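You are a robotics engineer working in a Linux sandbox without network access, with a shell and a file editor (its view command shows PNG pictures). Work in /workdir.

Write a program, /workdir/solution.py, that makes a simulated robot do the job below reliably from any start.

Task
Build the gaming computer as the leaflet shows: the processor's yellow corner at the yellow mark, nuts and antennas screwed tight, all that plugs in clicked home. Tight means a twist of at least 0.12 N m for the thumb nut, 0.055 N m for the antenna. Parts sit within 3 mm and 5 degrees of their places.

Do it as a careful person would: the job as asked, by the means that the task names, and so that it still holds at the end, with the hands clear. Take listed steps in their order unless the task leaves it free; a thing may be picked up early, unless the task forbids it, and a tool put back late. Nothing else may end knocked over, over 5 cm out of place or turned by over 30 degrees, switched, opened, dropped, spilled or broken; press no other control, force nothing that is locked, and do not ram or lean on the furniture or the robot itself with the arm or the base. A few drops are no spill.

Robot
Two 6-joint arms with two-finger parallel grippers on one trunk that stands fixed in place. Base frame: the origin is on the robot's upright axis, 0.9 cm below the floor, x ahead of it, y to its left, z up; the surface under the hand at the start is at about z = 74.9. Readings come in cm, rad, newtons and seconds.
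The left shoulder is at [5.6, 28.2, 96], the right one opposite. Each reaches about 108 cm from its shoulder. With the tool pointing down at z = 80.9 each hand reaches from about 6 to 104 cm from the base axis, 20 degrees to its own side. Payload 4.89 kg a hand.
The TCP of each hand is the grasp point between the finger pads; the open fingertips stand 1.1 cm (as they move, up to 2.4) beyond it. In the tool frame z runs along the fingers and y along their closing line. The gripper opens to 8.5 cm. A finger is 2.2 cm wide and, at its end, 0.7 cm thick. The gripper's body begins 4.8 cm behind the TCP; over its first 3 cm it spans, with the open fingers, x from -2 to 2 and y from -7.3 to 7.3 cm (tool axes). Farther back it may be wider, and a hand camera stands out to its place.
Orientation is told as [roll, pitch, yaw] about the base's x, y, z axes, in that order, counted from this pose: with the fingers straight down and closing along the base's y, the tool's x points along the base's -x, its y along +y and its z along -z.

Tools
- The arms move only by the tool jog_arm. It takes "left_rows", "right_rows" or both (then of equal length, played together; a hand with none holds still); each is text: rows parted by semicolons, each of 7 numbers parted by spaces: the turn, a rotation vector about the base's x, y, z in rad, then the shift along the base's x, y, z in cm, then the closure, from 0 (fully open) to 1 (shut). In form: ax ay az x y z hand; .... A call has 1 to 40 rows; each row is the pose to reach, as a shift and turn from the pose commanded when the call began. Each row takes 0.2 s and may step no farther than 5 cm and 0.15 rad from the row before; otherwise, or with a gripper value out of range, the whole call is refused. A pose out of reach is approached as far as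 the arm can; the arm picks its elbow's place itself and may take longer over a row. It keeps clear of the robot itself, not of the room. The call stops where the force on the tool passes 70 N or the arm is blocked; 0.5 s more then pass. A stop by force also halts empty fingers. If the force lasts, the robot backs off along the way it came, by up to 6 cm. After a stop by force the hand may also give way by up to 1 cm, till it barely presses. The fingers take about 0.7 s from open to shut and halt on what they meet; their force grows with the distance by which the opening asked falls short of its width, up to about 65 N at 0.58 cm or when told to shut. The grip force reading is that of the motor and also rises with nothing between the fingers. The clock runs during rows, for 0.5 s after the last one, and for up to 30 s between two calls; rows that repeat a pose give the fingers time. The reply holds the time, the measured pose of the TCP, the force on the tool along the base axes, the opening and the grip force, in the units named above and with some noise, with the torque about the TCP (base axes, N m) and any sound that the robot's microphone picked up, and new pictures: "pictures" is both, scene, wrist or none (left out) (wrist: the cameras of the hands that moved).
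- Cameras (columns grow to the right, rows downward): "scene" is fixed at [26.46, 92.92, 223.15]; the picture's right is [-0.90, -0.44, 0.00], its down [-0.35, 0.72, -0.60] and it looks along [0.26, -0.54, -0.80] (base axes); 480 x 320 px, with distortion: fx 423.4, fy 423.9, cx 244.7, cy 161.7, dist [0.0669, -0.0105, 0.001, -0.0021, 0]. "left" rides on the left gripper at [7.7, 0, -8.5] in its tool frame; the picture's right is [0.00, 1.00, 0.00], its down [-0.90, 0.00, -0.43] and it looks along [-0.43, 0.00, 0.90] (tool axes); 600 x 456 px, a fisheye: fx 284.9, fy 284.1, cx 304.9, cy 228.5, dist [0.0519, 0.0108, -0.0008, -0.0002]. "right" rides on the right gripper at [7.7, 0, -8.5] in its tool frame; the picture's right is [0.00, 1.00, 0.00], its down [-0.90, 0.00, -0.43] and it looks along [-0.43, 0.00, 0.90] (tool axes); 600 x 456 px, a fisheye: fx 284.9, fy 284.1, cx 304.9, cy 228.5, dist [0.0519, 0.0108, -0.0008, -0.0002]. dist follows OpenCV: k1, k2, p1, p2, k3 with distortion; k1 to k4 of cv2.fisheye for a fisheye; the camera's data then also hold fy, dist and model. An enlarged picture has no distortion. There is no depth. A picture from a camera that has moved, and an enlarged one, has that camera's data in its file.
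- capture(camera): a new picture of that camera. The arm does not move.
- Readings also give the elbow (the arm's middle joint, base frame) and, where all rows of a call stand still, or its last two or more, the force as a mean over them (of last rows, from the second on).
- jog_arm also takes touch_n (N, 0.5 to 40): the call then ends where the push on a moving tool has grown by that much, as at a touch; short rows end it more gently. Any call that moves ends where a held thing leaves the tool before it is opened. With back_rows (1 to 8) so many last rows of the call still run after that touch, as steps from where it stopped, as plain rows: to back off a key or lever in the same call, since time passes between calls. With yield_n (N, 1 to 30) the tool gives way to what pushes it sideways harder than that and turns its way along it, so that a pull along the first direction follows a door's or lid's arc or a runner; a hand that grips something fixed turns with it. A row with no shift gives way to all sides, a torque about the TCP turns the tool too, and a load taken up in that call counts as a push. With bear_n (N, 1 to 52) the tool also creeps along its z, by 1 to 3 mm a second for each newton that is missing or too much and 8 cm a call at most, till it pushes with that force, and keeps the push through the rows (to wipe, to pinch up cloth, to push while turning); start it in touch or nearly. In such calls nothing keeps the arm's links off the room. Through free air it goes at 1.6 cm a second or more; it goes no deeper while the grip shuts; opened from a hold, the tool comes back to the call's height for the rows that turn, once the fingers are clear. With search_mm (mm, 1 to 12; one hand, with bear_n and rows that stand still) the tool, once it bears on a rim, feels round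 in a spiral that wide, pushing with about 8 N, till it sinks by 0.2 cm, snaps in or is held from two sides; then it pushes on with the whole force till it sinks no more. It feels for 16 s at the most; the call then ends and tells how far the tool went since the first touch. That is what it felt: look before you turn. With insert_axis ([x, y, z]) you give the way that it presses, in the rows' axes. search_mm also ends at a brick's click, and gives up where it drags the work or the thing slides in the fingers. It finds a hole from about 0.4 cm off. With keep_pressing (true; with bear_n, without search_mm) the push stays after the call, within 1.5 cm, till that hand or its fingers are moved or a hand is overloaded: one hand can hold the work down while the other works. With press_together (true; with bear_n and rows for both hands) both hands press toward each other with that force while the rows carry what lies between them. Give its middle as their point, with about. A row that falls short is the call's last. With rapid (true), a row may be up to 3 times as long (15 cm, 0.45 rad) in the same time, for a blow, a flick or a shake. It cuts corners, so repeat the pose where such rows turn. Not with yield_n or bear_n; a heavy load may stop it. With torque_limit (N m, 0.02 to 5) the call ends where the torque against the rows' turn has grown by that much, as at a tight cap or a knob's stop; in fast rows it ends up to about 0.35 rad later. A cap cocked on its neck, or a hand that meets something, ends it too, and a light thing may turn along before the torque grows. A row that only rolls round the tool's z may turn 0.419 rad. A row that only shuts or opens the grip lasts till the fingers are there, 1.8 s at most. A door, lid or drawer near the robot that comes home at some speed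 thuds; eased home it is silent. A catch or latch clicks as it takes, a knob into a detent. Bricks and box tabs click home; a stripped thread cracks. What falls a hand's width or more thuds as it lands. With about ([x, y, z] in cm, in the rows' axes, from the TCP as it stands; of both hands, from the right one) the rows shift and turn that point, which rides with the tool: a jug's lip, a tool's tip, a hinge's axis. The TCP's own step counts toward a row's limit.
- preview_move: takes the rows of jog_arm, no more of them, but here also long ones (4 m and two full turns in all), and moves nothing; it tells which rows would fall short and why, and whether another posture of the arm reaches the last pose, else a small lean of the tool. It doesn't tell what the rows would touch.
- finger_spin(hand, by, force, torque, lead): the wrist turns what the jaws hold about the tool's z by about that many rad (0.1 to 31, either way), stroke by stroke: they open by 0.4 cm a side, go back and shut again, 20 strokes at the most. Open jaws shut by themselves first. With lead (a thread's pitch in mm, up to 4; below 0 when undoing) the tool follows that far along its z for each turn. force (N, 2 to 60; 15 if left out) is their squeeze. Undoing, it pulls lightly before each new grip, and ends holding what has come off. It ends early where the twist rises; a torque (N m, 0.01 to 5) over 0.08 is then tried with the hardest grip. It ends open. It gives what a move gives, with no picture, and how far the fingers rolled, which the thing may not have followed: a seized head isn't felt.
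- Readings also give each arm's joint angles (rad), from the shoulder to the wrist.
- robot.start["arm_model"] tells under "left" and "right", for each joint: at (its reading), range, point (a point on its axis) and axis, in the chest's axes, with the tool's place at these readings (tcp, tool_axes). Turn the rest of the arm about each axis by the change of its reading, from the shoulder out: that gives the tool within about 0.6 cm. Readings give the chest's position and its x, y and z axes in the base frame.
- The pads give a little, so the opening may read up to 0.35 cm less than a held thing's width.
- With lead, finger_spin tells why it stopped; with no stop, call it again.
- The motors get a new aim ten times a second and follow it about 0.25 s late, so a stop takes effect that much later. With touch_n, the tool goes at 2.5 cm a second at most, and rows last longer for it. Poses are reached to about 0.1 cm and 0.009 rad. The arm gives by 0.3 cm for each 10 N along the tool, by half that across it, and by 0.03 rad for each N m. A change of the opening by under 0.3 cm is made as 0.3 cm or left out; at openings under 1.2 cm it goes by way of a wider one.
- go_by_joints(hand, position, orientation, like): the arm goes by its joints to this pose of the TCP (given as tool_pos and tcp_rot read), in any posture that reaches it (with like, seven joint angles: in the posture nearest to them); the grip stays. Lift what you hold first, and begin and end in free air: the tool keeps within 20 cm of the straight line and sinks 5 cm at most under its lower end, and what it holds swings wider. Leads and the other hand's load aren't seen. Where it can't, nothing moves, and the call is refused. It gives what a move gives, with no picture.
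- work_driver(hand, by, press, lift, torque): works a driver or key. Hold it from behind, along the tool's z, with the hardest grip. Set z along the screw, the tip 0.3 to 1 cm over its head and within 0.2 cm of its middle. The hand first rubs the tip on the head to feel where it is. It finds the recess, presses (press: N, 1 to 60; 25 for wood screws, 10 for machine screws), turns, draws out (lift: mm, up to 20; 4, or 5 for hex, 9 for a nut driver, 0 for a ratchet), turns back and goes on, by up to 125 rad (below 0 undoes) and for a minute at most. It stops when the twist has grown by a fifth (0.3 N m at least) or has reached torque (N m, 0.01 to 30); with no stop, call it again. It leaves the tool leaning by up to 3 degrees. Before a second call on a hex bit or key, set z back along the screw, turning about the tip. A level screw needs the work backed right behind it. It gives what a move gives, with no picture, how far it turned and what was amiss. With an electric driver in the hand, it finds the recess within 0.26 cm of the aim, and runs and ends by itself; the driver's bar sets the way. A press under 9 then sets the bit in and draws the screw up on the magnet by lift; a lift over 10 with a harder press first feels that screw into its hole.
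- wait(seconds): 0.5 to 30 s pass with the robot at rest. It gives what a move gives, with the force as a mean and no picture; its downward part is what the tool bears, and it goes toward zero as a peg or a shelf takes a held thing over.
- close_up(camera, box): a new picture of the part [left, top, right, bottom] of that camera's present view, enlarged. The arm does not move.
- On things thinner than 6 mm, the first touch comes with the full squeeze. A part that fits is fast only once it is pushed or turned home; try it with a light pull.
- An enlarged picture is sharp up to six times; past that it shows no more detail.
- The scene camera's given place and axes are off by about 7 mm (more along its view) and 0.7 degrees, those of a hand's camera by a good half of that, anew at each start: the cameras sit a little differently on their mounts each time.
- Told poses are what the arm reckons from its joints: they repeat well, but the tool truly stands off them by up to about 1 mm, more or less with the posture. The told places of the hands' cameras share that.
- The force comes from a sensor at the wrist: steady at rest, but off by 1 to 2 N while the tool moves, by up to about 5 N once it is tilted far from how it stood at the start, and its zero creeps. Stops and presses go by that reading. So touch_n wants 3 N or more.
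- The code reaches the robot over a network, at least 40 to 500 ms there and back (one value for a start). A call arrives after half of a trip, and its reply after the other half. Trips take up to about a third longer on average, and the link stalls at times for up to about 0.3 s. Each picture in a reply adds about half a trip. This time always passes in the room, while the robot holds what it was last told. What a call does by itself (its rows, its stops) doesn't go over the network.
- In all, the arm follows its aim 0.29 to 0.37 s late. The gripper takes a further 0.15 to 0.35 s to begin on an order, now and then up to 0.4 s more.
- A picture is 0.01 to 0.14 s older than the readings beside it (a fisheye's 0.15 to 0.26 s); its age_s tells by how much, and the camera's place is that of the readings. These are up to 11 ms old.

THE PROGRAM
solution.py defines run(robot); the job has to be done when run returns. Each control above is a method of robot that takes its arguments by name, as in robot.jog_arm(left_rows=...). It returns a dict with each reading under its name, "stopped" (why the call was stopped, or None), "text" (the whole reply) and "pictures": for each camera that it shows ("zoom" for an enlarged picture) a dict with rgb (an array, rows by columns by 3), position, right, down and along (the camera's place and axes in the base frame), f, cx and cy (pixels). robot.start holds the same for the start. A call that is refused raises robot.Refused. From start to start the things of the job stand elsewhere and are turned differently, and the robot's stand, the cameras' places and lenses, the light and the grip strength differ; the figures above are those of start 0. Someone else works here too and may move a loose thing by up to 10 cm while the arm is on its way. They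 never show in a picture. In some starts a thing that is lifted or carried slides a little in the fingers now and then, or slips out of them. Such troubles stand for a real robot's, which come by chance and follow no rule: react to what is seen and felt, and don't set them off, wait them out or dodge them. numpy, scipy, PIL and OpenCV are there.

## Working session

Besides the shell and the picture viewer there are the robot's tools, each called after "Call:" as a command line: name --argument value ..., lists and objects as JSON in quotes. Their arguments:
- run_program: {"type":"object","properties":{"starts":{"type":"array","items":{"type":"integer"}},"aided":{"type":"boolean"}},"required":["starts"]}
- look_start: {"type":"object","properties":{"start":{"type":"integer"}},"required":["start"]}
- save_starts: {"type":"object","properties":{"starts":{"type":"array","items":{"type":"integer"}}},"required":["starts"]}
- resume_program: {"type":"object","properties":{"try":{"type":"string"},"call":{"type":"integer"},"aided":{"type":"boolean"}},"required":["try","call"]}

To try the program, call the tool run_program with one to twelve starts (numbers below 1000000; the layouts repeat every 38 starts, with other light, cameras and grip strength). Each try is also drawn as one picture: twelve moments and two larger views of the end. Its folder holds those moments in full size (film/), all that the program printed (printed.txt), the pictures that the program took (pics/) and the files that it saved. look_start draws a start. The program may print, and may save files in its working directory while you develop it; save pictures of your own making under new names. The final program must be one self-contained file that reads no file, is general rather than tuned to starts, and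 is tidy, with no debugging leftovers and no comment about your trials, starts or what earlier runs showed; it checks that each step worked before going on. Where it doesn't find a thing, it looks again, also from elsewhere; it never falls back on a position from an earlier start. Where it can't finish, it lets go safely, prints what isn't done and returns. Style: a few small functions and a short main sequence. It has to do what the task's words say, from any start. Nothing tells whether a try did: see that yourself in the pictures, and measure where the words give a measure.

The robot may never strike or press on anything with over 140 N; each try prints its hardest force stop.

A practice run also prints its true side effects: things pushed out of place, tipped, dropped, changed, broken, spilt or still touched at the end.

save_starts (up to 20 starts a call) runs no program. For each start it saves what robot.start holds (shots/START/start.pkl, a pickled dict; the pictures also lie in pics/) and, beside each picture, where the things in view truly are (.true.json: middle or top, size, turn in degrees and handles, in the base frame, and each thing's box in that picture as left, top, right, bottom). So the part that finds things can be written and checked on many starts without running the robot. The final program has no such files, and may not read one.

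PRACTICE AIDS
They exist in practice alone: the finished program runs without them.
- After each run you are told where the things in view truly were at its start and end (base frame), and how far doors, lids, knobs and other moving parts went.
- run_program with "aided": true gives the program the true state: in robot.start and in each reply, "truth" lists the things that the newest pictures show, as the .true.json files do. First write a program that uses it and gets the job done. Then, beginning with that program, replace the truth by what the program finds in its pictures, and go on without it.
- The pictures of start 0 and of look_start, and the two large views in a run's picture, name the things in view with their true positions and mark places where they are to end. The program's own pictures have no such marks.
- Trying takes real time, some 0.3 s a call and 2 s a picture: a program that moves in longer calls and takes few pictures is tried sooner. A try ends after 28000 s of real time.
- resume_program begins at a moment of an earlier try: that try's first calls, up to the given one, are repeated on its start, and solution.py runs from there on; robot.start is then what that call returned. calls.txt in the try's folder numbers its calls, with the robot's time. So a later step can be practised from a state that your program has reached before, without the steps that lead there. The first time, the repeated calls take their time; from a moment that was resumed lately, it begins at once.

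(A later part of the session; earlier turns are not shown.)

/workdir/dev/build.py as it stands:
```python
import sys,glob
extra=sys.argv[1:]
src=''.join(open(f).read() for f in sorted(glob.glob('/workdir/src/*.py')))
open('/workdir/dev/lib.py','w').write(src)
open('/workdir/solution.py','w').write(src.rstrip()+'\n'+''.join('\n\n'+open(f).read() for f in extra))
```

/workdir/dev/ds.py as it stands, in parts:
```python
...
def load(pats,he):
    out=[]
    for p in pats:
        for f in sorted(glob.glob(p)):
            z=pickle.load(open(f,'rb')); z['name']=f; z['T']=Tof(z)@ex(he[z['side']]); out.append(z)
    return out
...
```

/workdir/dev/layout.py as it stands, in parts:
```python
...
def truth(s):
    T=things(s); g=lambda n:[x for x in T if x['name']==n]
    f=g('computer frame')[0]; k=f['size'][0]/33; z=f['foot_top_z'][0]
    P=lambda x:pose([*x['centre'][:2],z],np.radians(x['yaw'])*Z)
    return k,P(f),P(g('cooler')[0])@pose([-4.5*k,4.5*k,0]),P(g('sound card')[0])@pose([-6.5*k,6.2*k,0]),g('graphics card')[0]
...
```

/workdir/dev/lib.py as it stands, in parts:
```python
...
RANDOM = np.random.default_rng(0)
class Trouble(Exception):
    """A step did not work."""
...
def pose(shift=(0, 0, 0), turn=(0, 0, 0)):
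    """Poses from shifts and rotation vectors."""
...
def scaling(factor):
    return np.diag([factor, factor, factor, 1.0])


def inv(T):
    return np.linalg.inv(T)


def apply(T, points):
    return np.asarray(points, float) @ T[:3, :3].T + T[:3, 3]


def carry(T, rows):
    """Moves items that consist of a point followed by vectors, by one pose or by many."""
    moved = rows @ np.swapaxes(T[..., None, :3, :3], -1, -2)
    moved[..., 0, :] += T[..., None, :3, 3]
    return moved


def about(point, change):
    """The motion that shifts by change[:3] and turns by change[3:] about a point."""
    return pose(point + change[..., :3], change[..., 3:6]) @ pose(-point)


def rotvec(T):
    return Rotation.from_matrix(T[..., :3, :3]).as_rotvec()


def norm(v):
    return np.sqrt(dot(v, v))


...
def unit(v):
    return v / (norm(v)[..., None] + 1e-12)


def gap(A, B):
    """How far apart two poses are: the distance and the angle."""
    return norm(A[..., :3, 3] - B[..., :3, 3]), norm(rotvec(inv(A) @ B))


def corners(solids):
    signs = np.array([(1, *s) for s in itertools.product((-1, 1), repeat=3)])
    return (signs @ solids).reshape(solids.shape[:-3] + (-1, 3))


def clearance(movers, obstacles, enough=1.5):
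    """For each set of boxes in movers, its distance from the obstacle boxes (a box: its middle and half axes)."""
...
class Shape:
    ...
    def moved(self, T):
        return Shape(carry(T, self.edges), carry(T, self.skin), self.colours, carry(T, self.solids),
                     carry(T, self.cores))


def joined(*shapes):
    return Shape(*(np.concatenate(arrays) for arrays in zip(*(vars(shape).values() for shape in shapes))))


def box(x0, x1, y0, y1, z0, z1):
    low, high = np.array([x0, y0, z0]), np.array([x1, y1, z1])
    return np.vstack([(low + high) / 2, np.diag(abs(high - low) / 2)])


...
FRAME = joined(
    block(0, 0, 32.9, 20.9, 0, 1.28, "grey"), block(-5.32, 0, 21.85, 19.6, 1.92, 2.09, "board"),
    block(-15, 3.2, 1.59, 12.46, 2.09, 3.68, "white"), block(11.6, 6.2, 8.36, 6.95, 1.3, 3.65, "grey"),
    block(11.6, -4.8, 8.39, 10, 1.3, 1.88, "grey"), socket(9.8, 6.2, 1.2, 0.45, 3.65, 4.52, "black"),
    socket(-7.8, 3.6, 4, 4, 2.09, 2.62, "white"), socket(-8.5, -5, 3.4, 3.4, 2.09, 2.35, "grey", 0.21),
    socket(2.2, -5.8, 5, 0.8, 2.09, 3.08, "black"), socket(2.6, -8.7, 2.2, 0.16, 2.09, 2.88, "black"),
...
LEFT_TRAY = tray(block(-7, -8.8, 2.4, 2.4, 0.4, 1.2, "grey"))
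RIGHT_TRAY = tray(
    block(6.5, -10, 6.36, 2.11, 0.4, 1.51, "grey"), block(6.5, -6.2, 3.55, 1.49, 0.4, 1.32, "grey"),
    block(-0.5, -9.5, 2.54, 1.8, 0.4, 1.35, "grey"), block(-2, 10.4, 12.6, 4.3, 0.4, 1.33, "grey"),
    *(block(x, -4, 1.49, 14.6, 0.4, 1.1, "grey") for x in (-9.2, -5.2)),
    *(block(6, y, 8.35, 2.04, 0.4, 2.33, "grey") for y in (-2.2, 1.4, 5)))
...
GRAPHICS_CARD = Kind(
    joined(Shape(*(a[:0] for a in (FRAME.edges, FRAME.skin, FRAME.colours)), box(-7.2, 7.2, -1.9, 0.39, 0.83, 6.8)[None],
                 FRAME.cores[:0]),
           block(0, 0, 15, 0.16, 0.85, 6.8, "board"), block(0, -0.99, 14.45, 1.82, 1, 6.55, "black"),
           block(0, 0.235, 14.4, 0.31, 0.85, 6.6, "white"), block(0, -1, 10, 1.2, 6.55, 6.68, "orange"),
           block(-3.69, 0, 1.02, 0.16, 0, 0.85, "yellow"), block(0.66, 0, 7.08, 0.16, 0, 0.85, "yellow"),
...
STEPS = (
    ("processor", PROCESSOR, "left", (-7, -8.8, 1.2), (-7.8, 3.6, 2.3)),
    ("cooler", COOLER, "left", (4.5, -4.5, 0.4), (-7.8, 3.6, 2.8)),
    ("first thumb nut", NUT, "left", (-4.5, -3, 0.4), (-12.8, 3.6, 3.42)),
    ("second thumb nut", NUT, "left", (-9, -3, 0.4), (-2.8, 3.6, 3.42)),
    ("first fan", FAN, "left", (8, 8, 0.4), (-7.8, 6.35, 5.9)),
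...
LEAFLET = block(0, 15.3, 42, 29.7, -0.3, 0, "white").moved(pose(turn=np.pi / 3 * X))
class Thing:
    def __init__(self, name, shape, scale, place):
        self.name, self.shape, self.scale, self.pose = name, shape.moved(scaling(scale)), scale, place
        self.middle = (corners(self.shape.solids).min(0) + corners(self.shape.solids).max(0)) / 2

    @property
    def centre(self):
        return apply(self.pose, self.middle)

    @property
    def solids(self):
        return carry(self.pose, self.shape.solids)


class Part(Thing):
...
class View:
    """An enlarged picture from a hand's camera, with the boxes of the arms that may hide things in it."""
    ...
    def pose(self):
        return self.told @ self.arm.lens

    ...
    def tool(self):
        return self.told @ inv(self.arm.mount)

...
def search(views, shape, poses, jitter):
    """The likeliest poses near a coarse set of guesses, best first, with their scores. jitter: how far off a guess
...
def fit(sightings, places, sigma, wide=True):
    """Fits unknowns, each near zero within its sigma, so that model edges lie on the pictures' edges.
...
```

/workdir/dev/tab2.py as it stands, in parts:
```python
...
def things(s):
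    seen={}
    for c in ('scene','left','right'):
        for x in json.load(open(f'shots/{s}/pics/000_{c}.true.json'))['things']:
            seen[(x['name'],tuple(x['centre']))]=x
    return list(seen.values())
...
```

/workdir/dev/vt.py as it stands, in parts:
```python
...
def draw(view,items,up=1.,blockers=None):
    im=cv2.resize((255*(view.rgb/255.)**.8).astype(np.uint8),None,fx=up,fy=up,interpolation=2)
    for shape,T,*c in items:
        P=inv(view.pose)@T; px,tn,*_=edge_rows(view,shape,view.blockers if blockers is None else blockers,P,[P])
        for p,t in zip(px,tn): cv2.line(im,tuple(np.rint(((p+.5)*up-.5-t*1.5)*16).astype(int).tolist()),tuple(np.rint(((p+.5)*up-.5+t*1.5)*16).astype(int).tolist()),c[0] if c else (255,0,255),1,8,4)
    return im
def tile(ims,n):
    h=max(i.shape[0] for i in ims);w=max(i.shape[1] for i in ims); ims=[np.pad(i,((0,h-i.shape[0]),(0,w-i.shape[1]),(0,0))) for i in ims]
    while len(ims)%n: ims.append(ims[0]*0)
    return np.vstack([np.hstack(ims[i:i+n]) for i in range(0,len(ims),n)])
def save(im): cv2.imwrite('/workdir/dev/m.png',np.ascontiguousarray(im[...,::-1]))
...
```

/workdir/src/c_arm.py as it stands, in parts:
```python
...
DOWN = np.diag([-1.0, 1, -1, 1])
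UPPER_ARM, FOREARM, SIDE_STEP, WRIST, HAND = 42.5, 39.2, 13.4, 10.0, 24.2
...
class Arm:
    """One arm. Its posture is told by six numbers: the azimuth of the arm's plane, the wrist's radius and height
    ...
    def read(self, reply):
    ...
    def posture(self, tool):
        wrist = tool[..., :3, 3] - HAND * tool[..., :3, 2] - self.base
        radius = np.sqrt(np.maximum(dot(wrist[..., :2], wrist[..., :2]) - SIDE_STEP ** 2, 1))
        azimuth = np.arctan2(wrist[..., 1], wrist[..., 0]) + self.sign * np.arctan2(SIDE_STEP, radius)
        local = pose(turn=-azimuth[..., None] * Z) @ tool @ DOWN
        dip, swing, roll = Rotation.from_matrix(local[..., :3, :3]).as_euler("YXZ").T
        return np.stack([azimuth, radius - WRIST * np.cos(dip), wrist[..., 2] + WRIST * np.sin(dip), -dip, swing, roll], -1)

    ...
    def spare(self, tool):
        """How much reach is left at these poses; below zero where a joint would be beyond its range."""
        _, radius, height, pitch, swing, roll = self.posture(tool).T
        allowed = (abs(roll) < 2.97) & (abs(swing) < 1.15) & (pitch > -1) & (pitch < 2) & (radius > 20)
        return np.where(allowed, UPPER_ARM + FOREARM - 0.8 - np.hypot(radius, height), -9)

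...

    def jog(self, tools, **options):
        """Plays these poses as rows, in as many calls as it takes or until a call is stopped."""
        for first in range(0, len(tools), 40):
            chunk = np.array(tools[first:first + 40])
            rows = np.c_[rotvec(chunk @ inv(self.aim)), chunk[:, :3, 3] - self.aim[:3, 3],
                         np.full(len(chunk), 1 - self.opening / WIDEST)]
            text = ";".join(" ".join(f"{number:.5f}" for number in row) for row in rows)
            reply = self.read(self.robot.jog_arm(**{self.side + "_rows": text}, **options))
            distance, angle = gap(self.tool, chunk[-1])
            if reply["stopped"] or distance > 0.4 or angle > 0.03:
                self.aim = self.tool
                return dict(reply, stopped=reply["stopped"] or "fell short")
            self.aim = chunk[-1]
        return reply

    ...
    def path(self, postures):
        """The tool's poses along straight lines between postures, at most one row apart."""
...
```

View /workdir/dev/m.png

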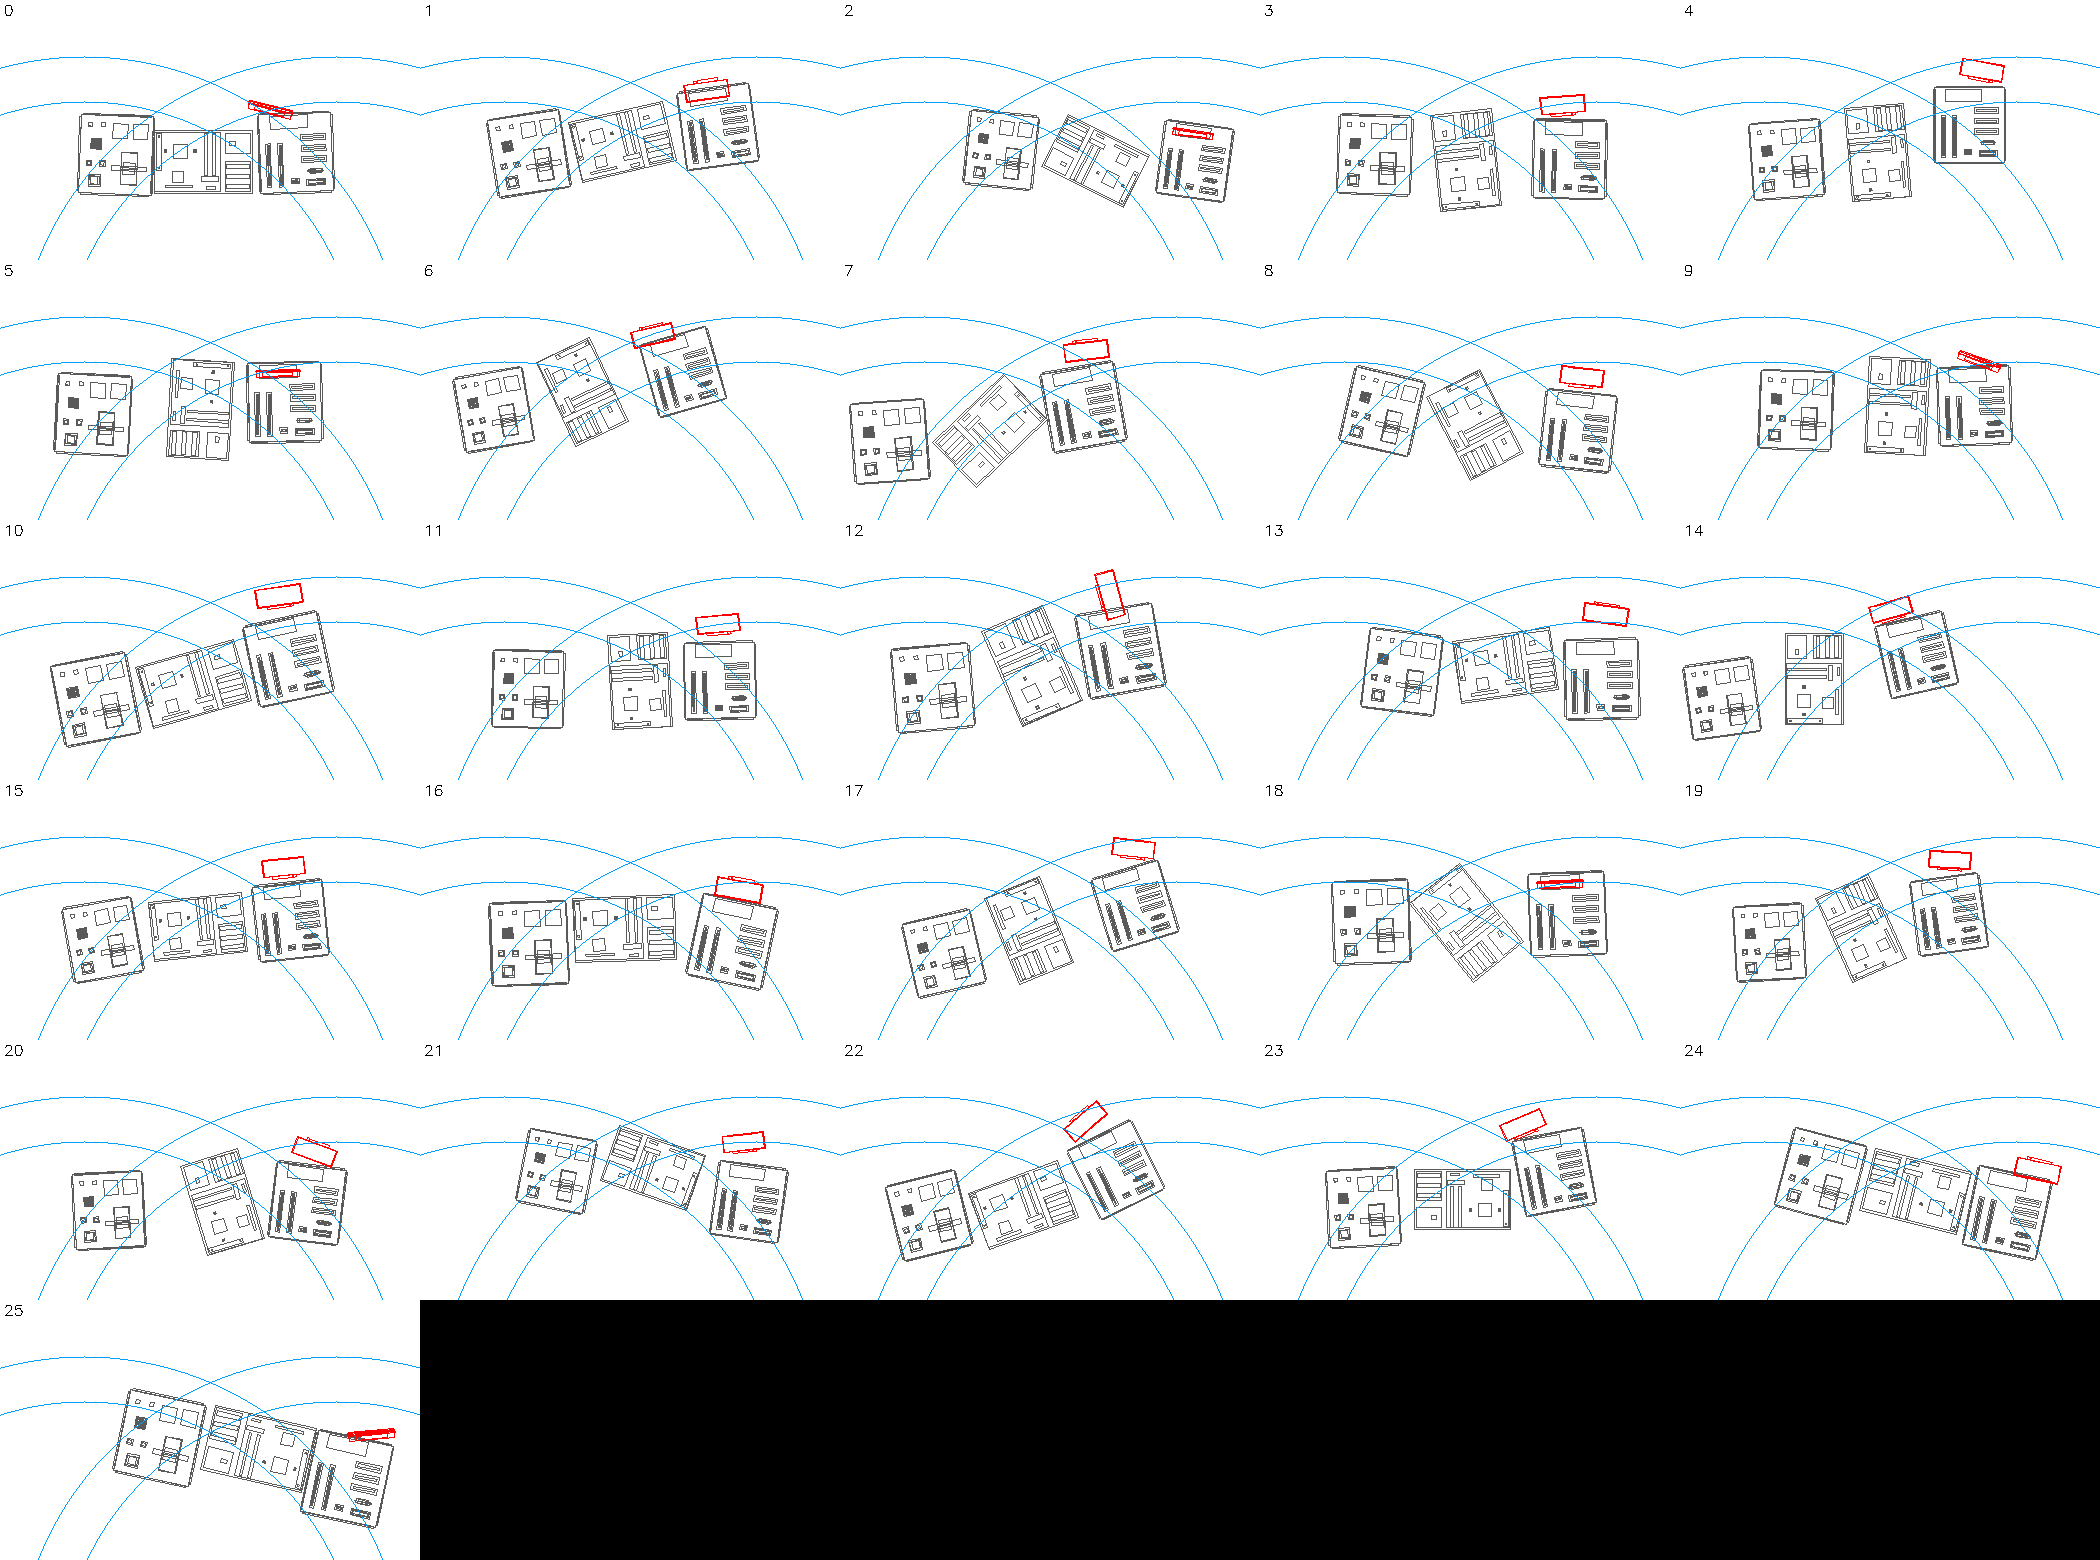

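```bash
cd /workdir && cat > src/g_bench.py <<'E'
# ------------------------------------------------------------------------------------------------------- bench

class Bench:
    """The robot, and what it knows of the things on the table."""

    def __init__(self, robot):
        self.robot, self.arms = robot, [Arm(robot, "left"), Arm(robot, "right")]
        self.frame, self.things, self.parts = None, [], []

    def other(self, arm):
        return self.arms[arm is self.arms[0]]

    def obstacles(self, *but):
        table = box(30, 250, -150, 150, 0, self.frame.pose[2, 3] if self.frame else 0)[None]
        return np.concatenate([table] + [thing.solids for thing in self.things if thing not in but])

    def look(self, arm, points, margin=1.0):
        """An enlarged picture of some points and of so many cm around them."""
        lens = self.robot.start["pictures"][arm.side]
        local = apply(inv(arm.tool @ arm.mount @ arm.lens), points)
        angle = np.arctan2(norm(local[:, :2]), local[:, 2])[:, None]
        pixels = [lens["cx"], lens["cy"]] + lens["f"] * unit(local[:, :2]) * (angle + lens["dist"][0] * angle ** 3)
        border = margin * lens["f"] / norm(local)[:, None]
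        size = np.array(lens["rgb"].shape[1::-1])
        low, high = np.clip([(pixels - border).min(0), (pixels + border).max(0)], 0, size)
        half = np.clip((high - low) / 2, max(50, 0.3 * max(high - low)), 220)
        middle = np.clip((low + high) / 2, half, size - half)
        reply = self.robot.close_up(camera=arm.side, box=[int(side) for side in (*middle - half, *middle + half)])
        return View(reply["pictures"]["zoom"], arm, np.concatenate([each.body for each in self.arms]))

    def room(self, arm, tools, enough):
        """How far the arm and its load stay from everything else at each of these poses."""
        solids = arm.solids(tools)
        if arm.load:
            solids = np.concatenate([solids, carry(tools @ arm.hold, arm.load.shape.solids)], 1)
        return np.minimum(clearance(solids, self.obstacles(arm.load), enough),
                          clearance(solids, self.other(arm).body, 2 * enough) / 2)

    def route(self, arm, goal):
        """A free way to a pose, as straight as can be; None if there is none."""
        ends = arm.posture(np.array([arm.aim, goal]))
        margins = self.room(arm, np.array([arm.aim, goal]), 2.5) - 0.15
        lifts = [(0, 0), (3, 3), (6, 6), (10, 10), (15, 15), (22, 22), *RANDOM.uniform(0, 28, (80, 2))]
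        for attempt, lift in enumerate(lifts):
            vias = ends.copy()
            vias[:, 2] += lift
            if attempt > 5:
                vias += RANDOM.normal(size=(2, 6)) * [0.1, 8, 0, 0.2, 0.2, 0.3] * RANDOM.uniform(0, 1.3, (2, 1))
                vias = np.array([vias[0], vias.mean(0) + RANDOM.uniform(0, 1, 6) * [0, -25, 12, 0, 0, 0], vias[1]])
            vias[:, 1] = np.clip(vias[:, 1], 22, np.sqrt((UPPER_ARM + FOREARM - 0.8) ** 2 - vias[:, 2] ** 2))
            tools = arm.path([ends[0], *vias[:3 * attempt], ends[1]])
            needed = np.minimum(*(margin + 0.2 * gap(tools, end)[0] for margin, end in zip(margins, (arm.aim, goal))))
            if (self.room(arm, tools, 2.5) >= np.minimum(needed, 2.4)).all():
                return tools
        return None

    def travel(self, arm, goal):
        tools = self.route(arm, goal)
        if tools is None:
            raise Trouble(f"the {arm.side} arm has no free way")
        stopped = arm.jog([*tools, goal])["stopped"]
        if stopped:
            raise Trouble(f"the {arm.side} arm was stopped on its way: {stopped}")

    def park(self, arm):
        aside = pose([42, 52 * arm.sign, 112]) @ DOWN
        if gap(arm.aim, aside)[0] > 1:
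            self.travel(arm, aside)

    def viewpoints(self, arm, target, distance, slant=0.6):
        """Free poses of the tool from which its camera sees a point from above, past the fingers."""
        count = 500
        lean = unit(RANDOM.normal(size=(count, 3)) * [1, 1, 0]) * slant * RANDOM.random((count, 1)) ** 0.5
        eye = arm.mount[:3, 3] + distance * unit(Z - 0.2 * X)
        tools = pose(target, lean) @ pose(turn=RANDOM.uniform(-np.pi, np.pi, (count, 1)) * Z) @ DOWN @ pose(-eye)
        tools = tools[arm.spare(tools) > 1]
        return tools[self.room(arm, tools, 3) >= 3] if len(tools) else tools


E
python - <<'E'
import re
p='/workdir/src/c_arm.py'; s=open(p).read()
s=s.replace('''    def jog(self, tools, **options):''','''    @property
    def body(self):
        return self.solids(self.tool[None])[0]

    def jog(self, tools, **options):''')
open(p,'w').write(s)
E
cat > src/h_survey.py <<'E'
# ------------------------------------------------------------------------------------------------------ survey

def upright(xs, ys, z, yaws):
    """Upright poses on a grid of places and turns."""
    rows = np.array(np.meshgrid(xs, ys, z, yaws)).reshape(4, -1).T
    return pose(rows[:, :3], rows[:, 3:] * Z)


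def found(name, views, shape, poses, jitter, looks=None):
    """The thing at the best of some coarse guesses."""
    poses, scores = search(views, looks or shape, poses, jitter)
    print(name, scores[0].round(2))
    scale = norm(poses[0, :3, 0])
    return Thing(name, shape, scale, poses[0] @ scaling(1 / scale))


def survey(bench):
    """Finds the frame, the trays with their parts and the leaflet from high above."""
    for arm in bench.arms:
        bench.travel(arm, pose([74, 3 + 25 * arm.sign, 121], -0.2 * Y) @ DOWN)
    views = [bench.look(arm, [(x, y, 75) for x in (60, 112) for y in arm.tool[1, 3] + np.array([-42, 42])])
             for arm in bench.arms]
    guesses = upright(np.arange(62, 102, 3), np.arange(-33, 40, 3), 74.5, np.arange(0, 2 * np.pi, 0.2))
    frame = bench.frame = found("frame", views, FRAME, guesses, [1.2, 1.2, 0.6, 0, 0, 0.08, 0.03])
    _, y, z = frame.pose[:3, 3]
    facing, trays = np.arange(-0.75, 0.76, 0.15) - np.pi / 2, {}
    for view in views:
        side, shape = view.arm.side, LEFT_TRAY if view.arm.sign > 0 else RIGHT_TRAY
        filled = joined(shape, *(kind.shape.moved(pose(nest)) for _, kind, where, nest, _ in STEPS
                                 if where == side and kind is not GRAPHICS_CARD))
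        guesses = upright(np.arange(62, 102, 2.5), y + view.arm.sign * np.arange(15, 48, 2.5), z, facing)
        trays[side] = found(side + " tray", [view], shape, guesses @ scaling(frame.scale), [1, 1, 0.3, 0, 0, 0.06, 0], filled)
    far = [bench.look(arm, [(90, y - 40, z), (90, y + 40, z), (135, y - 30, z + 25), (135, y + 30, z + 25)]) for arm in bench.arms]
    guesses = upright(np.arange(88, 130, 3), y + np.arange(-36, 37, 3), z, facing)
    leaflet = found("leaflet", far, LEAFLET, guesses, [1.5, 1.5, 0, 0, 0, 0.06, 0.02])
    bench.parts = [Part(name, kind, trays[side], nest, seat) for name, kind, side, nest, seat in STEPS]
    bench.things = [frame, *trays.values(), leaflet, *bench.parts]
    return views + far


E
cat > dev/x_cal.py <<'E'
import pickle
def dumpv(v): return dict(side=v.arm.side,blockers=v.blockers,pic=dict(rgb=v.rgb,f=v.focal,cx=v.middle[0],cy=v.middle[1],right=v.told[:3,0],down=v.told[:3,1],along=v.told[:3,2],position=v.told[:3,3]))
def run(robot):
    b=Bench(robot); out=dict(survey=[dumpv(v) for v in survey(b)],cal=[],pads=[],card=[])
    out['things']=[(t.name,t.scale,t.pose) for t in b.things[:4]]
    for arm in b.arms:
        b.park(b.other(arm))
        T=b.viewpoints(arm,b.frame.centre,32,0.7); ch=[arm.aim]
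        for i in range(5):
            d=np.min([gap(T,c)[1].clip(0,1.3)+gap(T@arm.mount,c@arm.mount)[0]/25 for c in ch],0); ch.append(T[d.argmax()])
        ch=sorted(ch[1:],key=lambda t:arm.posture(t)[5])
        for i,t in enumerate(ch):
            b.travel(arm,t); out['cal'].append(dumpv(b.look(arm,corners(b.frame.solids))))
            if i in(1,3): out['pads'].append(dumpv(b.look(arm,corners(arm.body[:2]),0.8)))
    c=b.parts[11].centre+[6,0,-3]
    T=b.viewpoints(arm,c,36,0.8); E=(T@arm.mount)[:,:3,3]
    for t in (T[np.argmax(E[:,0]-.6*E[:,1])],T[np.argmax(E[:,0]+.6*E[:,1])]):
        b.travel(arm,t); out['card'].append(dumpv(b.look(arm,[c],17)))
    out['start']={k:v for k,v in robot.start.items()}
    pickle.dump(out,open('cal.pkl','wb'))
E
python dev/build.py dev/x_cal.py
```

```text
(no output)
```

Call:
run_program --starts '[0,6]'

```text
start 0: the program ran to its end; ended at 90 s after 36 calls; force stops 0; side effects: none; picture: runs/011_start0/film.png
truly, at the start (base frame, cm): computer frame middle [77.7, 2.2, 77.2], turned -90.0 degrees; processor middle [71.6, 38.6, 76.4], turned -93.0 degrees; cooler middle [75.4, 27.0, 77.0], turned -92.0 degrees; thumb nut middle [77.4, 40.4, 77.5], turned -93.0 degrees; cooler fan middle [88.0, 29.7, 76.1], turned -92.0 degrees; antenna middle [90.3, 39.9, 79.6], turned -93.0 degrees; thumb nut middle [77.2, 35.9, 77.5], turned -93.0 degrees; cooler fan middle [87.7, 22.9, 76.1], turned -92.0 degrees; antenna middle [90.2, 35.4, 79.6], turned -93.0 degrees; small heat sink middle [83.8, 37.8, 76.1], turned -93.0 degrees; memory stick middle [76.6, -19.7, 77.3], turned -88.0 degrees; memory stick middle [76.7, -23.6, 77.3], turned -88.0 degrees; power module middle [71.0, -35.4, 77.0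], turned -88.0 degrees; sound card middle [74.8, -35.3, 77.8], turned -88.0 degrees; graphics card middle [95.2, -20.1, 78.5], turned -104.0 degrees; purple drive middle [78.8, -34.7, 80.3], turned -88.0 degrees
truly, at the end (base frame, cm): computer frame middle [77.7, 2.2, 77.2], turned -90.0 degrees; processor middle [71.6, 38.6, 76.4], turned -93.0 degrees; cooler middle [75.4, 27.0, 77.0], turned -92.0 degrees; thumb nut middle [77.4, 40.4, 77.5], turned -93.0 degrees; cooler fan middle [88.0, 29.7, 76.1], turned -92.0 degrees; antenna middle [90.3, 39.9, 79.6], turned -93.0 degrees; thumb nut middle [77.2, 35.9, 77.5], turned -93.0 degrees; cooler fan middle [87.7, 22.9, 76.1], turned -92.0 degrees; antenna middle [90.2, 35.4, 79.6], turned -93.0 degrees; small heat sink middle [83.8, 37.8, 76.1], turned -93.0 degrees; memory stick middle [76.6, -19.7, 77.3], turned -88.0 degrees; memory stick middle [76.7, -23.6, 77.3], turned -88.0 degrees; power module middle [71.0, -35.4, 77.0], turned -88.0 degrees; sound card middle [74.8, -35.3, 77.8], turned -88.0 degrees; graphics card middle [95.2, -20.1, 78.5], turned -104.0 degrees; purple drive middle [78.8, -34.7, 80.3], turned -88.0 degrees
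frame 2.16
left tray 1.98
right tray 1.83
leaflet 1.58

start 6: the program ran to its end; ended at 79 s after 36 calls; force stops 0; side effects: none; picture: runs/011_start6/film.png
truly, at the start (base frame, cm): computer frame middle [87.7, 15.9, 75.6], turned -155.0 degrees; processor middle [72.6, 50.5, 74.8], turned -80.0 degrees; cooler middle [78.3, 40.5, 75.5], turned -80.0 degrees; thumb nut middle [77.6, 53.2, 75.9], turned -80.0 degrees; cooler fan middle [89.4, 45.5, 74.5], turned -80.0 degrees; antenna middle [89.7, 55.3, 77.9], turned -80.0 degrees; thumb nut middle [78.3, 49.1, 75.9], turned -80.0 degrees; cooler fan middle [90.5, 39.2, 74.5], turned -80.0 degrees; antenna middle [90.4, 51.1, 77.9], turned -80.0 degrees; small heat sink middle [84.0, 52.2, 74.5], turned -80.0 degrees; memory stick middle [88.4, -10.3, 75.7], turned -74.0 degrees; memory stick middle [89.4, -13.9, 75.7], turned -74.0 degrees; power module middle [86.9, -26.0, 75.5], turned -74.0 degrees; sound card middle [90.4, -25.1, 76.2], turned -74.0 degrees; graphics card middle [106.8, -7.6, 75.2], turned -77.0 degrees; purple drive middle [93.9, -23.6, 78.5], turned -74.0 degrees
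truly, at the end (base frame, cm): computer frame middle [87.7, 15.9, 75.6], turned -155.0 degrees; processor middle [72.6, 50.5, 74.8], turned -80.0 degrees; cooler middle [78.3, 40.5, 75.5], turned -80.0 degrees; thumb nut middle [77.6, 53.2, 75.9], turned -80.0 degrees; cooler fan middle [89.4, 45.5, 74.5], turned -80.0 degrees; antenna middle [89.7, 55.3, 77.9], turned -80.0 degrees; thumb nut middle [78.3, 49.1, 75.9], turned -80.0 degrees; cooler fan middle [90.5, 39.2, 74.5], turned -80.0 degrees; antenna middle [90.4, 51.1, 77.9], turned -80.0 degrees; small heat sink middle [84.0, 52.2, 74.5], turned -80.0 degrees; memory stick middle [88.4, -10.3, 75.7], turned -74.0 degrees; memory stick middle [89.4, -13.9, 75.7], turned -74.0 degrees; power module middle [86.9, -26.0, 75.5], turned -74.0 degrees; sound card middle [90.4, -25.1, 76.2], turned -74.0 degrees; graphics card middle [106.8, -7.6, 75.2], turned -77.0 degrees; purple drive middle [93.9, -23.6, 78.5], turned -74.0 degrees
frame 1.92
left tray 1.87
right tray 1.68
leaflet 1.91
```

```bash
cd /workdir && ls -la runs/011_start6 && cat > dev/cal.py <<'E'
from vt import *
import glob
def load(s):
    d=pickle.load(open(sorted(glob.glob(f'runs/*_start{s}/cal.pkl'))[-1],'rb')); b=Bench(types.SimpleNamespace(start=d['start']))
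    A={a.side:a for a in b.arms}
    for k in('survey','cal','pads','card'): d[k]=[View(v['pic'],A[v['side']],v['blockers']) for v in d[k]]
    b.things=[Thing(n,sh,k,T) for (n,k,T),sh in zip(d['things'],(FRAME,LEFT_TRAY,RIGHT_TRAY,LEAFLET))]; b.frame=b.things[0]
    return b,d
if __name__=='__main__':
    b,d=load(int(sys.argv[1])); it=[(t.shape,t.pose) for t in b.things]
    print([(t.name,t.scale,t.pose[:3,3]) for t in b.things])
    save(tile([draw(v,it) for v in d['survey']+d['cal'][::3]]+[v.rgb for v in d['pads'][::2]+d['card']],4))
E
python dev/cal.py 0; python dev/cal.py 6
```

```text
total 25020
drwxr-xr-x  4 agent agent     4096 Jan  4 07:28 .
drwxr-xr-x 12 agent agent     4096 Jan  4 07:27 ..
-rw-r--r--  1 agent agent 23781176 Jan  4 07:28 cal.pkl
-rw-r--r--  1 agent agent      655 Jan  1  1970 calls.txt
drwxr-xr-x  2 agent agent     4096 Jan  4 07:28 film
-rw-r--r--  1 agent agent  1762752 Jan  1  1970 film.png
drwxr-xr-x  2 agent agent     4096 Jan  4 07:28 pics
-rw-r--r--  1 agent agent       55 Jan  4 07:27 printed.txt
-rw-r--r--  1 agent agent    46494 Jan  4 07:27 solution.py
[('frame', np.float64(1.0017553969215882), array([77.88,  2.39, 73.84])), ('left tray', np.float64(1.0017553969215887), array([80.3 , 31.75, 74.28])), ('right tray', np.float64(1.0017553969215884), array([ 80.85, -28.81,  74.22])), ('leaflet', np.float64(1.020569584408084), array([103.03,  -4.58,  73.84]))]
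[('frame', np.float64(0.9533324837706509), array([88.1 , 15.79, 72.7 ])), ('left tray', np.float64(0.9533324837706505), array([81.98, 45.53, 72.61])), ('right tray', np.float64(0.9533324837706509), array([ 95.25, -17.93,  72.98])), ('leaflet', np.float64(1.014823938568523), array([111.45,  17.98,  72.7 ]))]
```

View /workdir/dev/m.png

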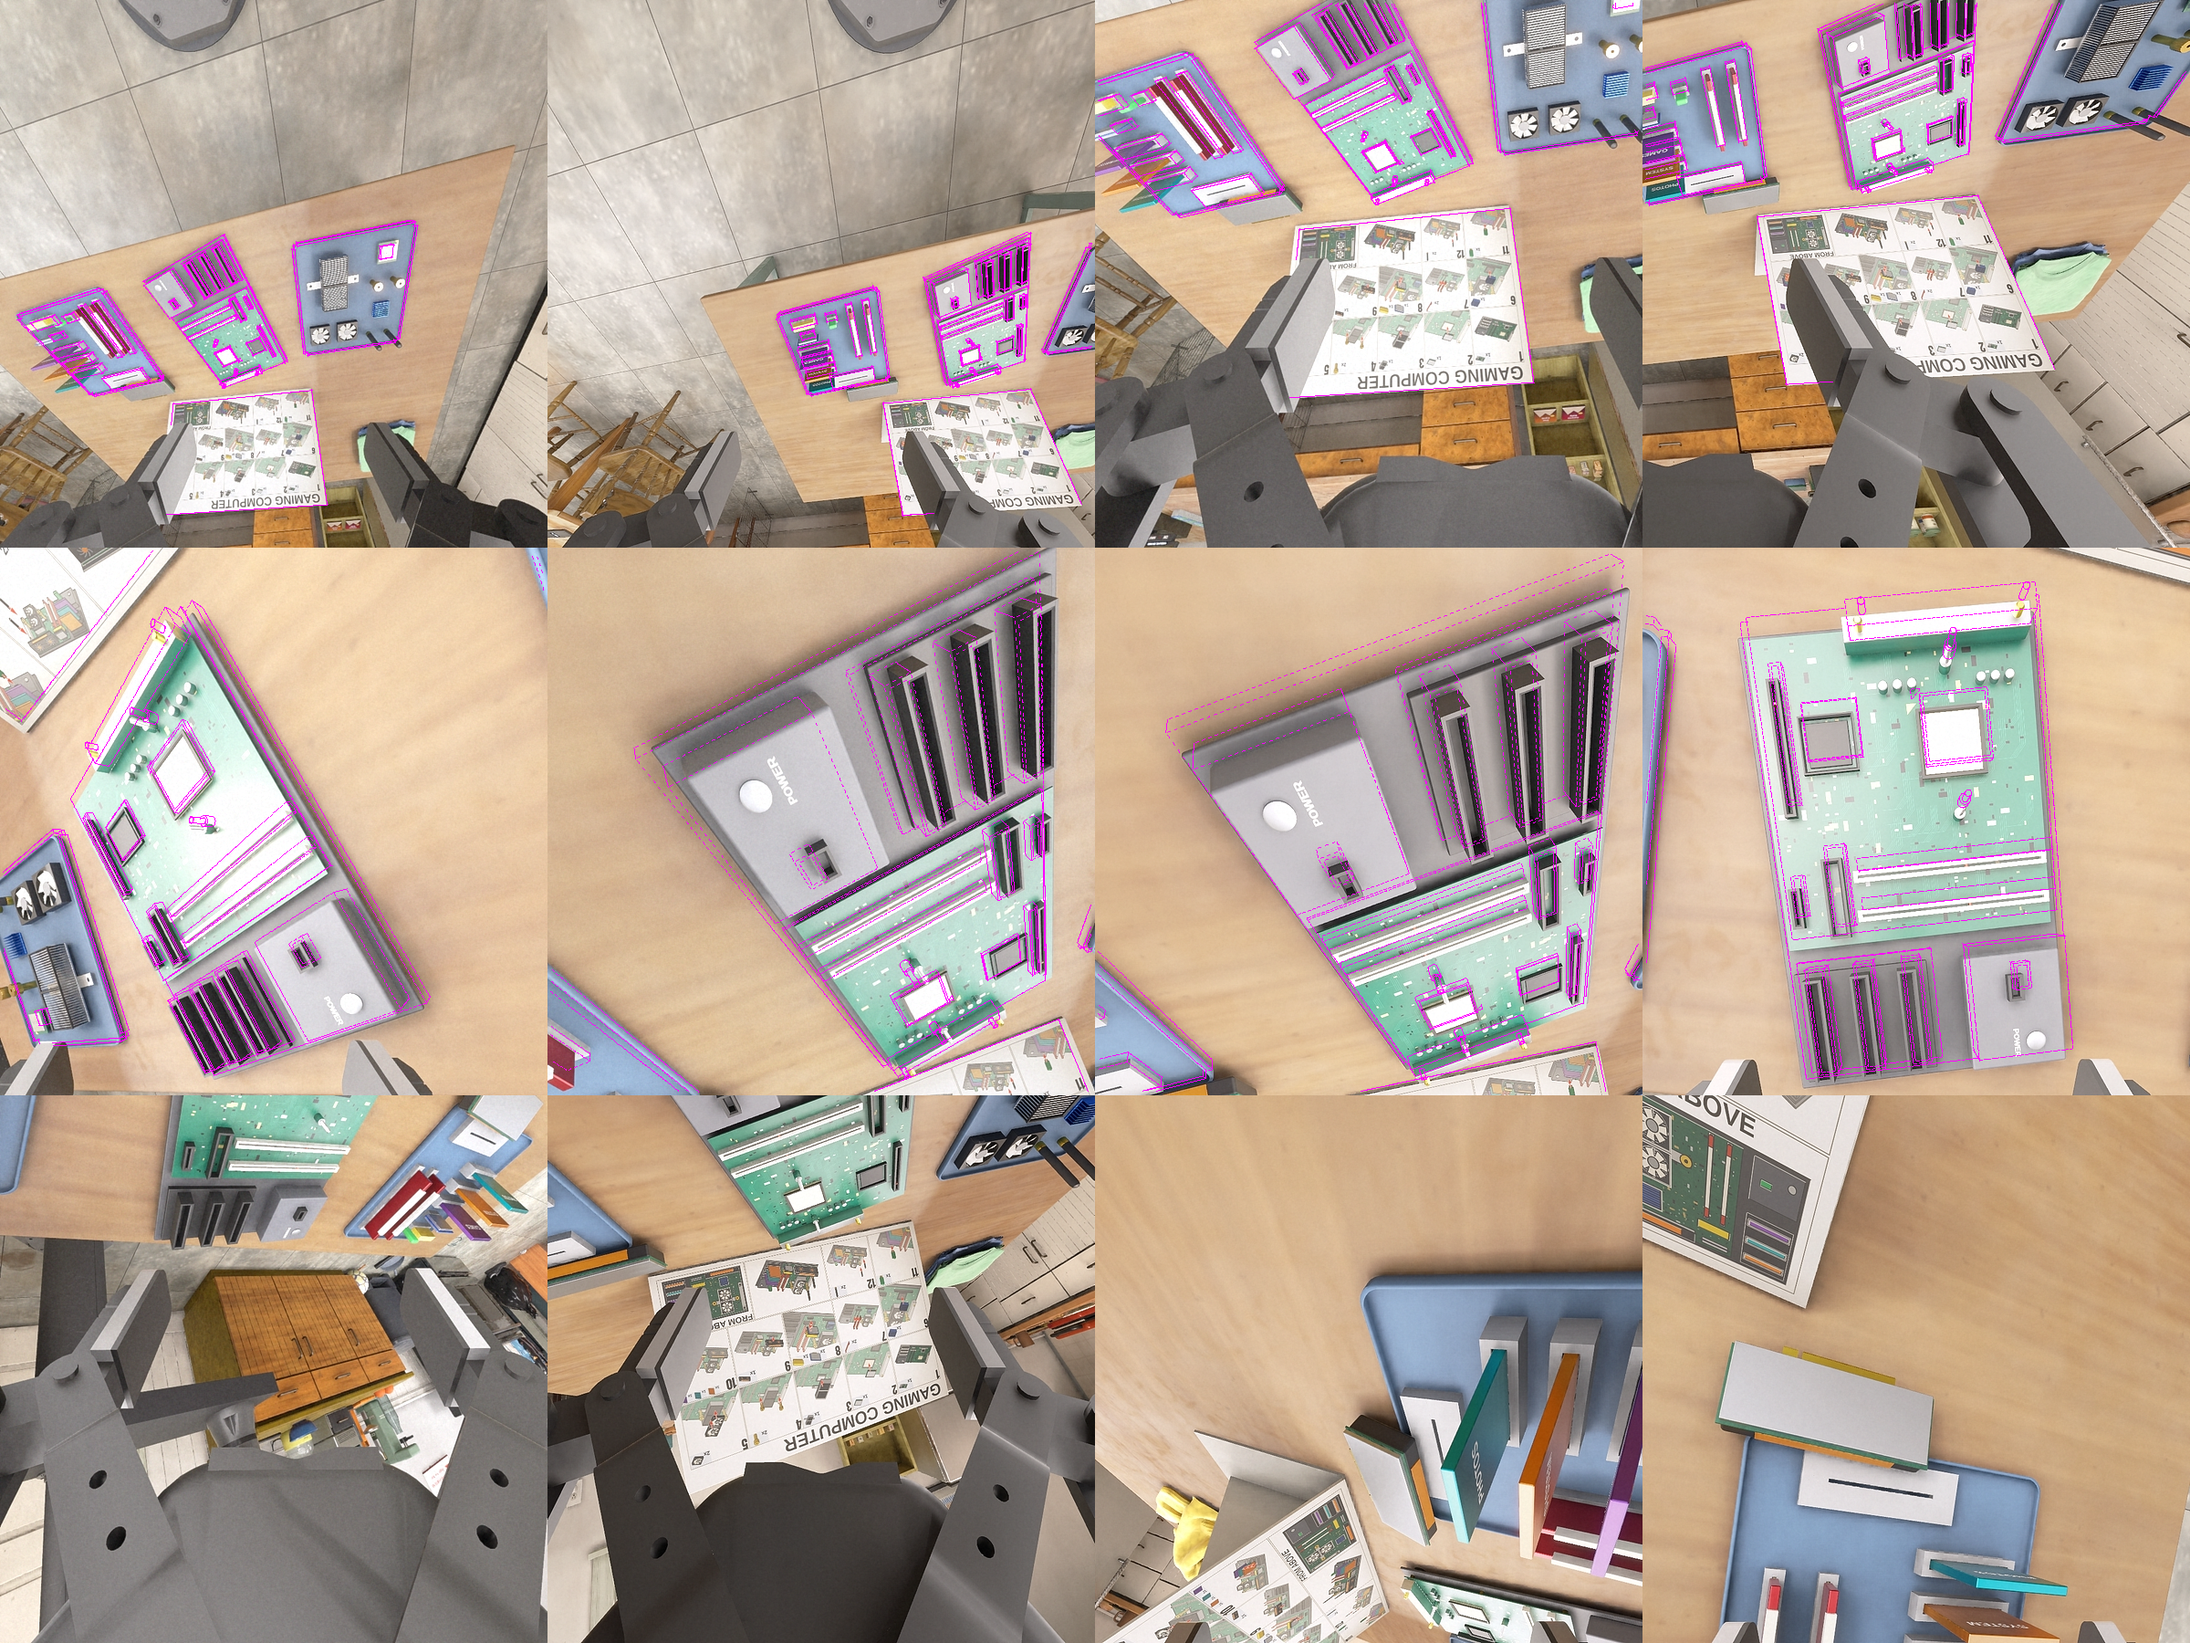

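```bash
cd /workdir && df -h . | tail -1; ls runs/011_start6/pics | head -4; cat runs/011_start6/pics/$(ls runs/011_start6/pics | grep json | tail -1); cat > dev/cal2.py <<'E'
from cal import *
from scipy.optimize import least_squares
def placed(view,shape,T,sigma,centre=None):
    c=apply(T,corners(shape.solids).mean(0)); C=inv(view.pose)
    x,share=fit([(view,shape,view.blockers)],lambda x:[C@about(c,x)@T],np.array(sigma))
    return about(c,x)@T,share
def calib(b,V,verbose=True):
    f=b.frame; marks=corners(FRAME.solids)[::7]
    for rnd,sg in enumerate(([.4,.4,.5,.01,.01,.01],[.08,.08,.1,.004,.004,.003])):
        obs=[];P=[];sh=[]
        for v in V:
            T,s=placed(v,f.shape,f.pose,sg); P.append(T); sh.append(s); obs.append(unit(apply(inv(v.pose)@T,marks*f.scale)))
        def parts(x): return about(f.pose[:3,3],np.r_[x[:3],0,0,x[3]])@f.pose,f.scale+x[4],pose(x[5:11].reshape(2,3),x[11:17].reshape(2,3)),x[17:].reshape(-1,3)
        sig=np.r_[2,2,2,.1,.05,[.3]*6,[.007]*6,[.06]*3*len(V)]
        def res(x):
            F,k,L,D=parts(x*sig)
            return np.r_[x,np.ravel([unit(apply(inv(pose(d)@v.told@L[int(v.arm.sign<0)])@F,marks*k))-o for v,o,d in zip(V,obs,D)])/.002]
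        r=least_squares(res,0*sig); F,k,L,D=parts(r.x*sig)
        for a,l in zip(b.arms,L): a.lens=l
        f=b.frame=b.things[0]=Thing('frame',FRAME,k,F)
        if verbose: print(np.array(sh),'k %.4f'%k,F[:3,3],'rms %.2f'%r.fun[len(sig):].std(),'D',abs(D).max(0),'\n  ',*[np.r_[l[:3,3],100*rotvec(l)] for l in L])
    return P
if __name__=='__main__':
  for s in sys.argv[1:]:
    b,d=load(s); t0=time.time(); P=calib(b,d['cal']); print(truth(s)[0],truth(s)[1][:3,3],time.time()-t0)
  save(tile([draw(v,[(b.frame.shape,T)],1.2) for v,T in list(zip(d['cal'],P))[::2]],3))
E
python dev/cal2.py 0 6
```

```text
/dev/vda        252G  1.9G   80G   3% /
000_left.json
000_left.png
000_right.json
000_right.png
{"position": [98.83, -5.56, 107.08], "right": [0.3854, -0.8603, 0.3335], "down": [-0.9194, -0.3885, 0.0602], "along": [0.0777, -0.3299, -0.9408], "f": 502.1, "cx": 300.8, "cy": 469.1, "age_s": 0.169}[0.67 0.77 0.72 0.74 0.69 0.69 0.63 0.63 0.66 0.64] k 0.9866 [77.72  2.2  74.8 ] rms 0.11 D [0.06 0.04 0.06] 
   [-0.17  0.22  0.14  0.19 -0.28 -0.56] [ 0.09 -0.22 -0.14 -0.84  0.02 -0.61]
[0.67 0.77 0.72 0.74 0.69 0.69 0.63 0.63 0.66 0.64] k 0.9864 [77.72  2.2  74.81] rms 0.10 D [0.06 0.04 0.06] 
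   [-0.17  0.22  0.15  0.19 -0.28 -0.55] [ 0.09 -0.22 -0.13 -0.85  0.02 -0.62]
0.9939393939393939 [77.7  2.2 74.9] 3.182756185531616
[0.67 0.7  0.76 0.71 0.71 0.76 0.73 0.76 0.53 0.79] k 0.9315 [87.69 15.89 73.37] rms 0.27 D [0.25 0.17 0.08] 
   [-0.32  0.21  0.21  0.74  0.09  0.22] [ 0.08 -0.53 -0.12  0.17  0.06  0.19]
[0.67 0.7  0.76 0.71 0.71 0.76 0.74 0.76 0.67 0.79] k 0.9292 [87.64 15.92 73.45] rms 0.14 D [0.16 0.08 0.11] 
   [-0.3   0.23  0.23  0.73  0.03  0.34] [ 0.06 -0.64 -0.21 -0.17  0.08  0.27]
0.9393939393939394 [87.7 15.9 73.5] 3.0228776931762695
```

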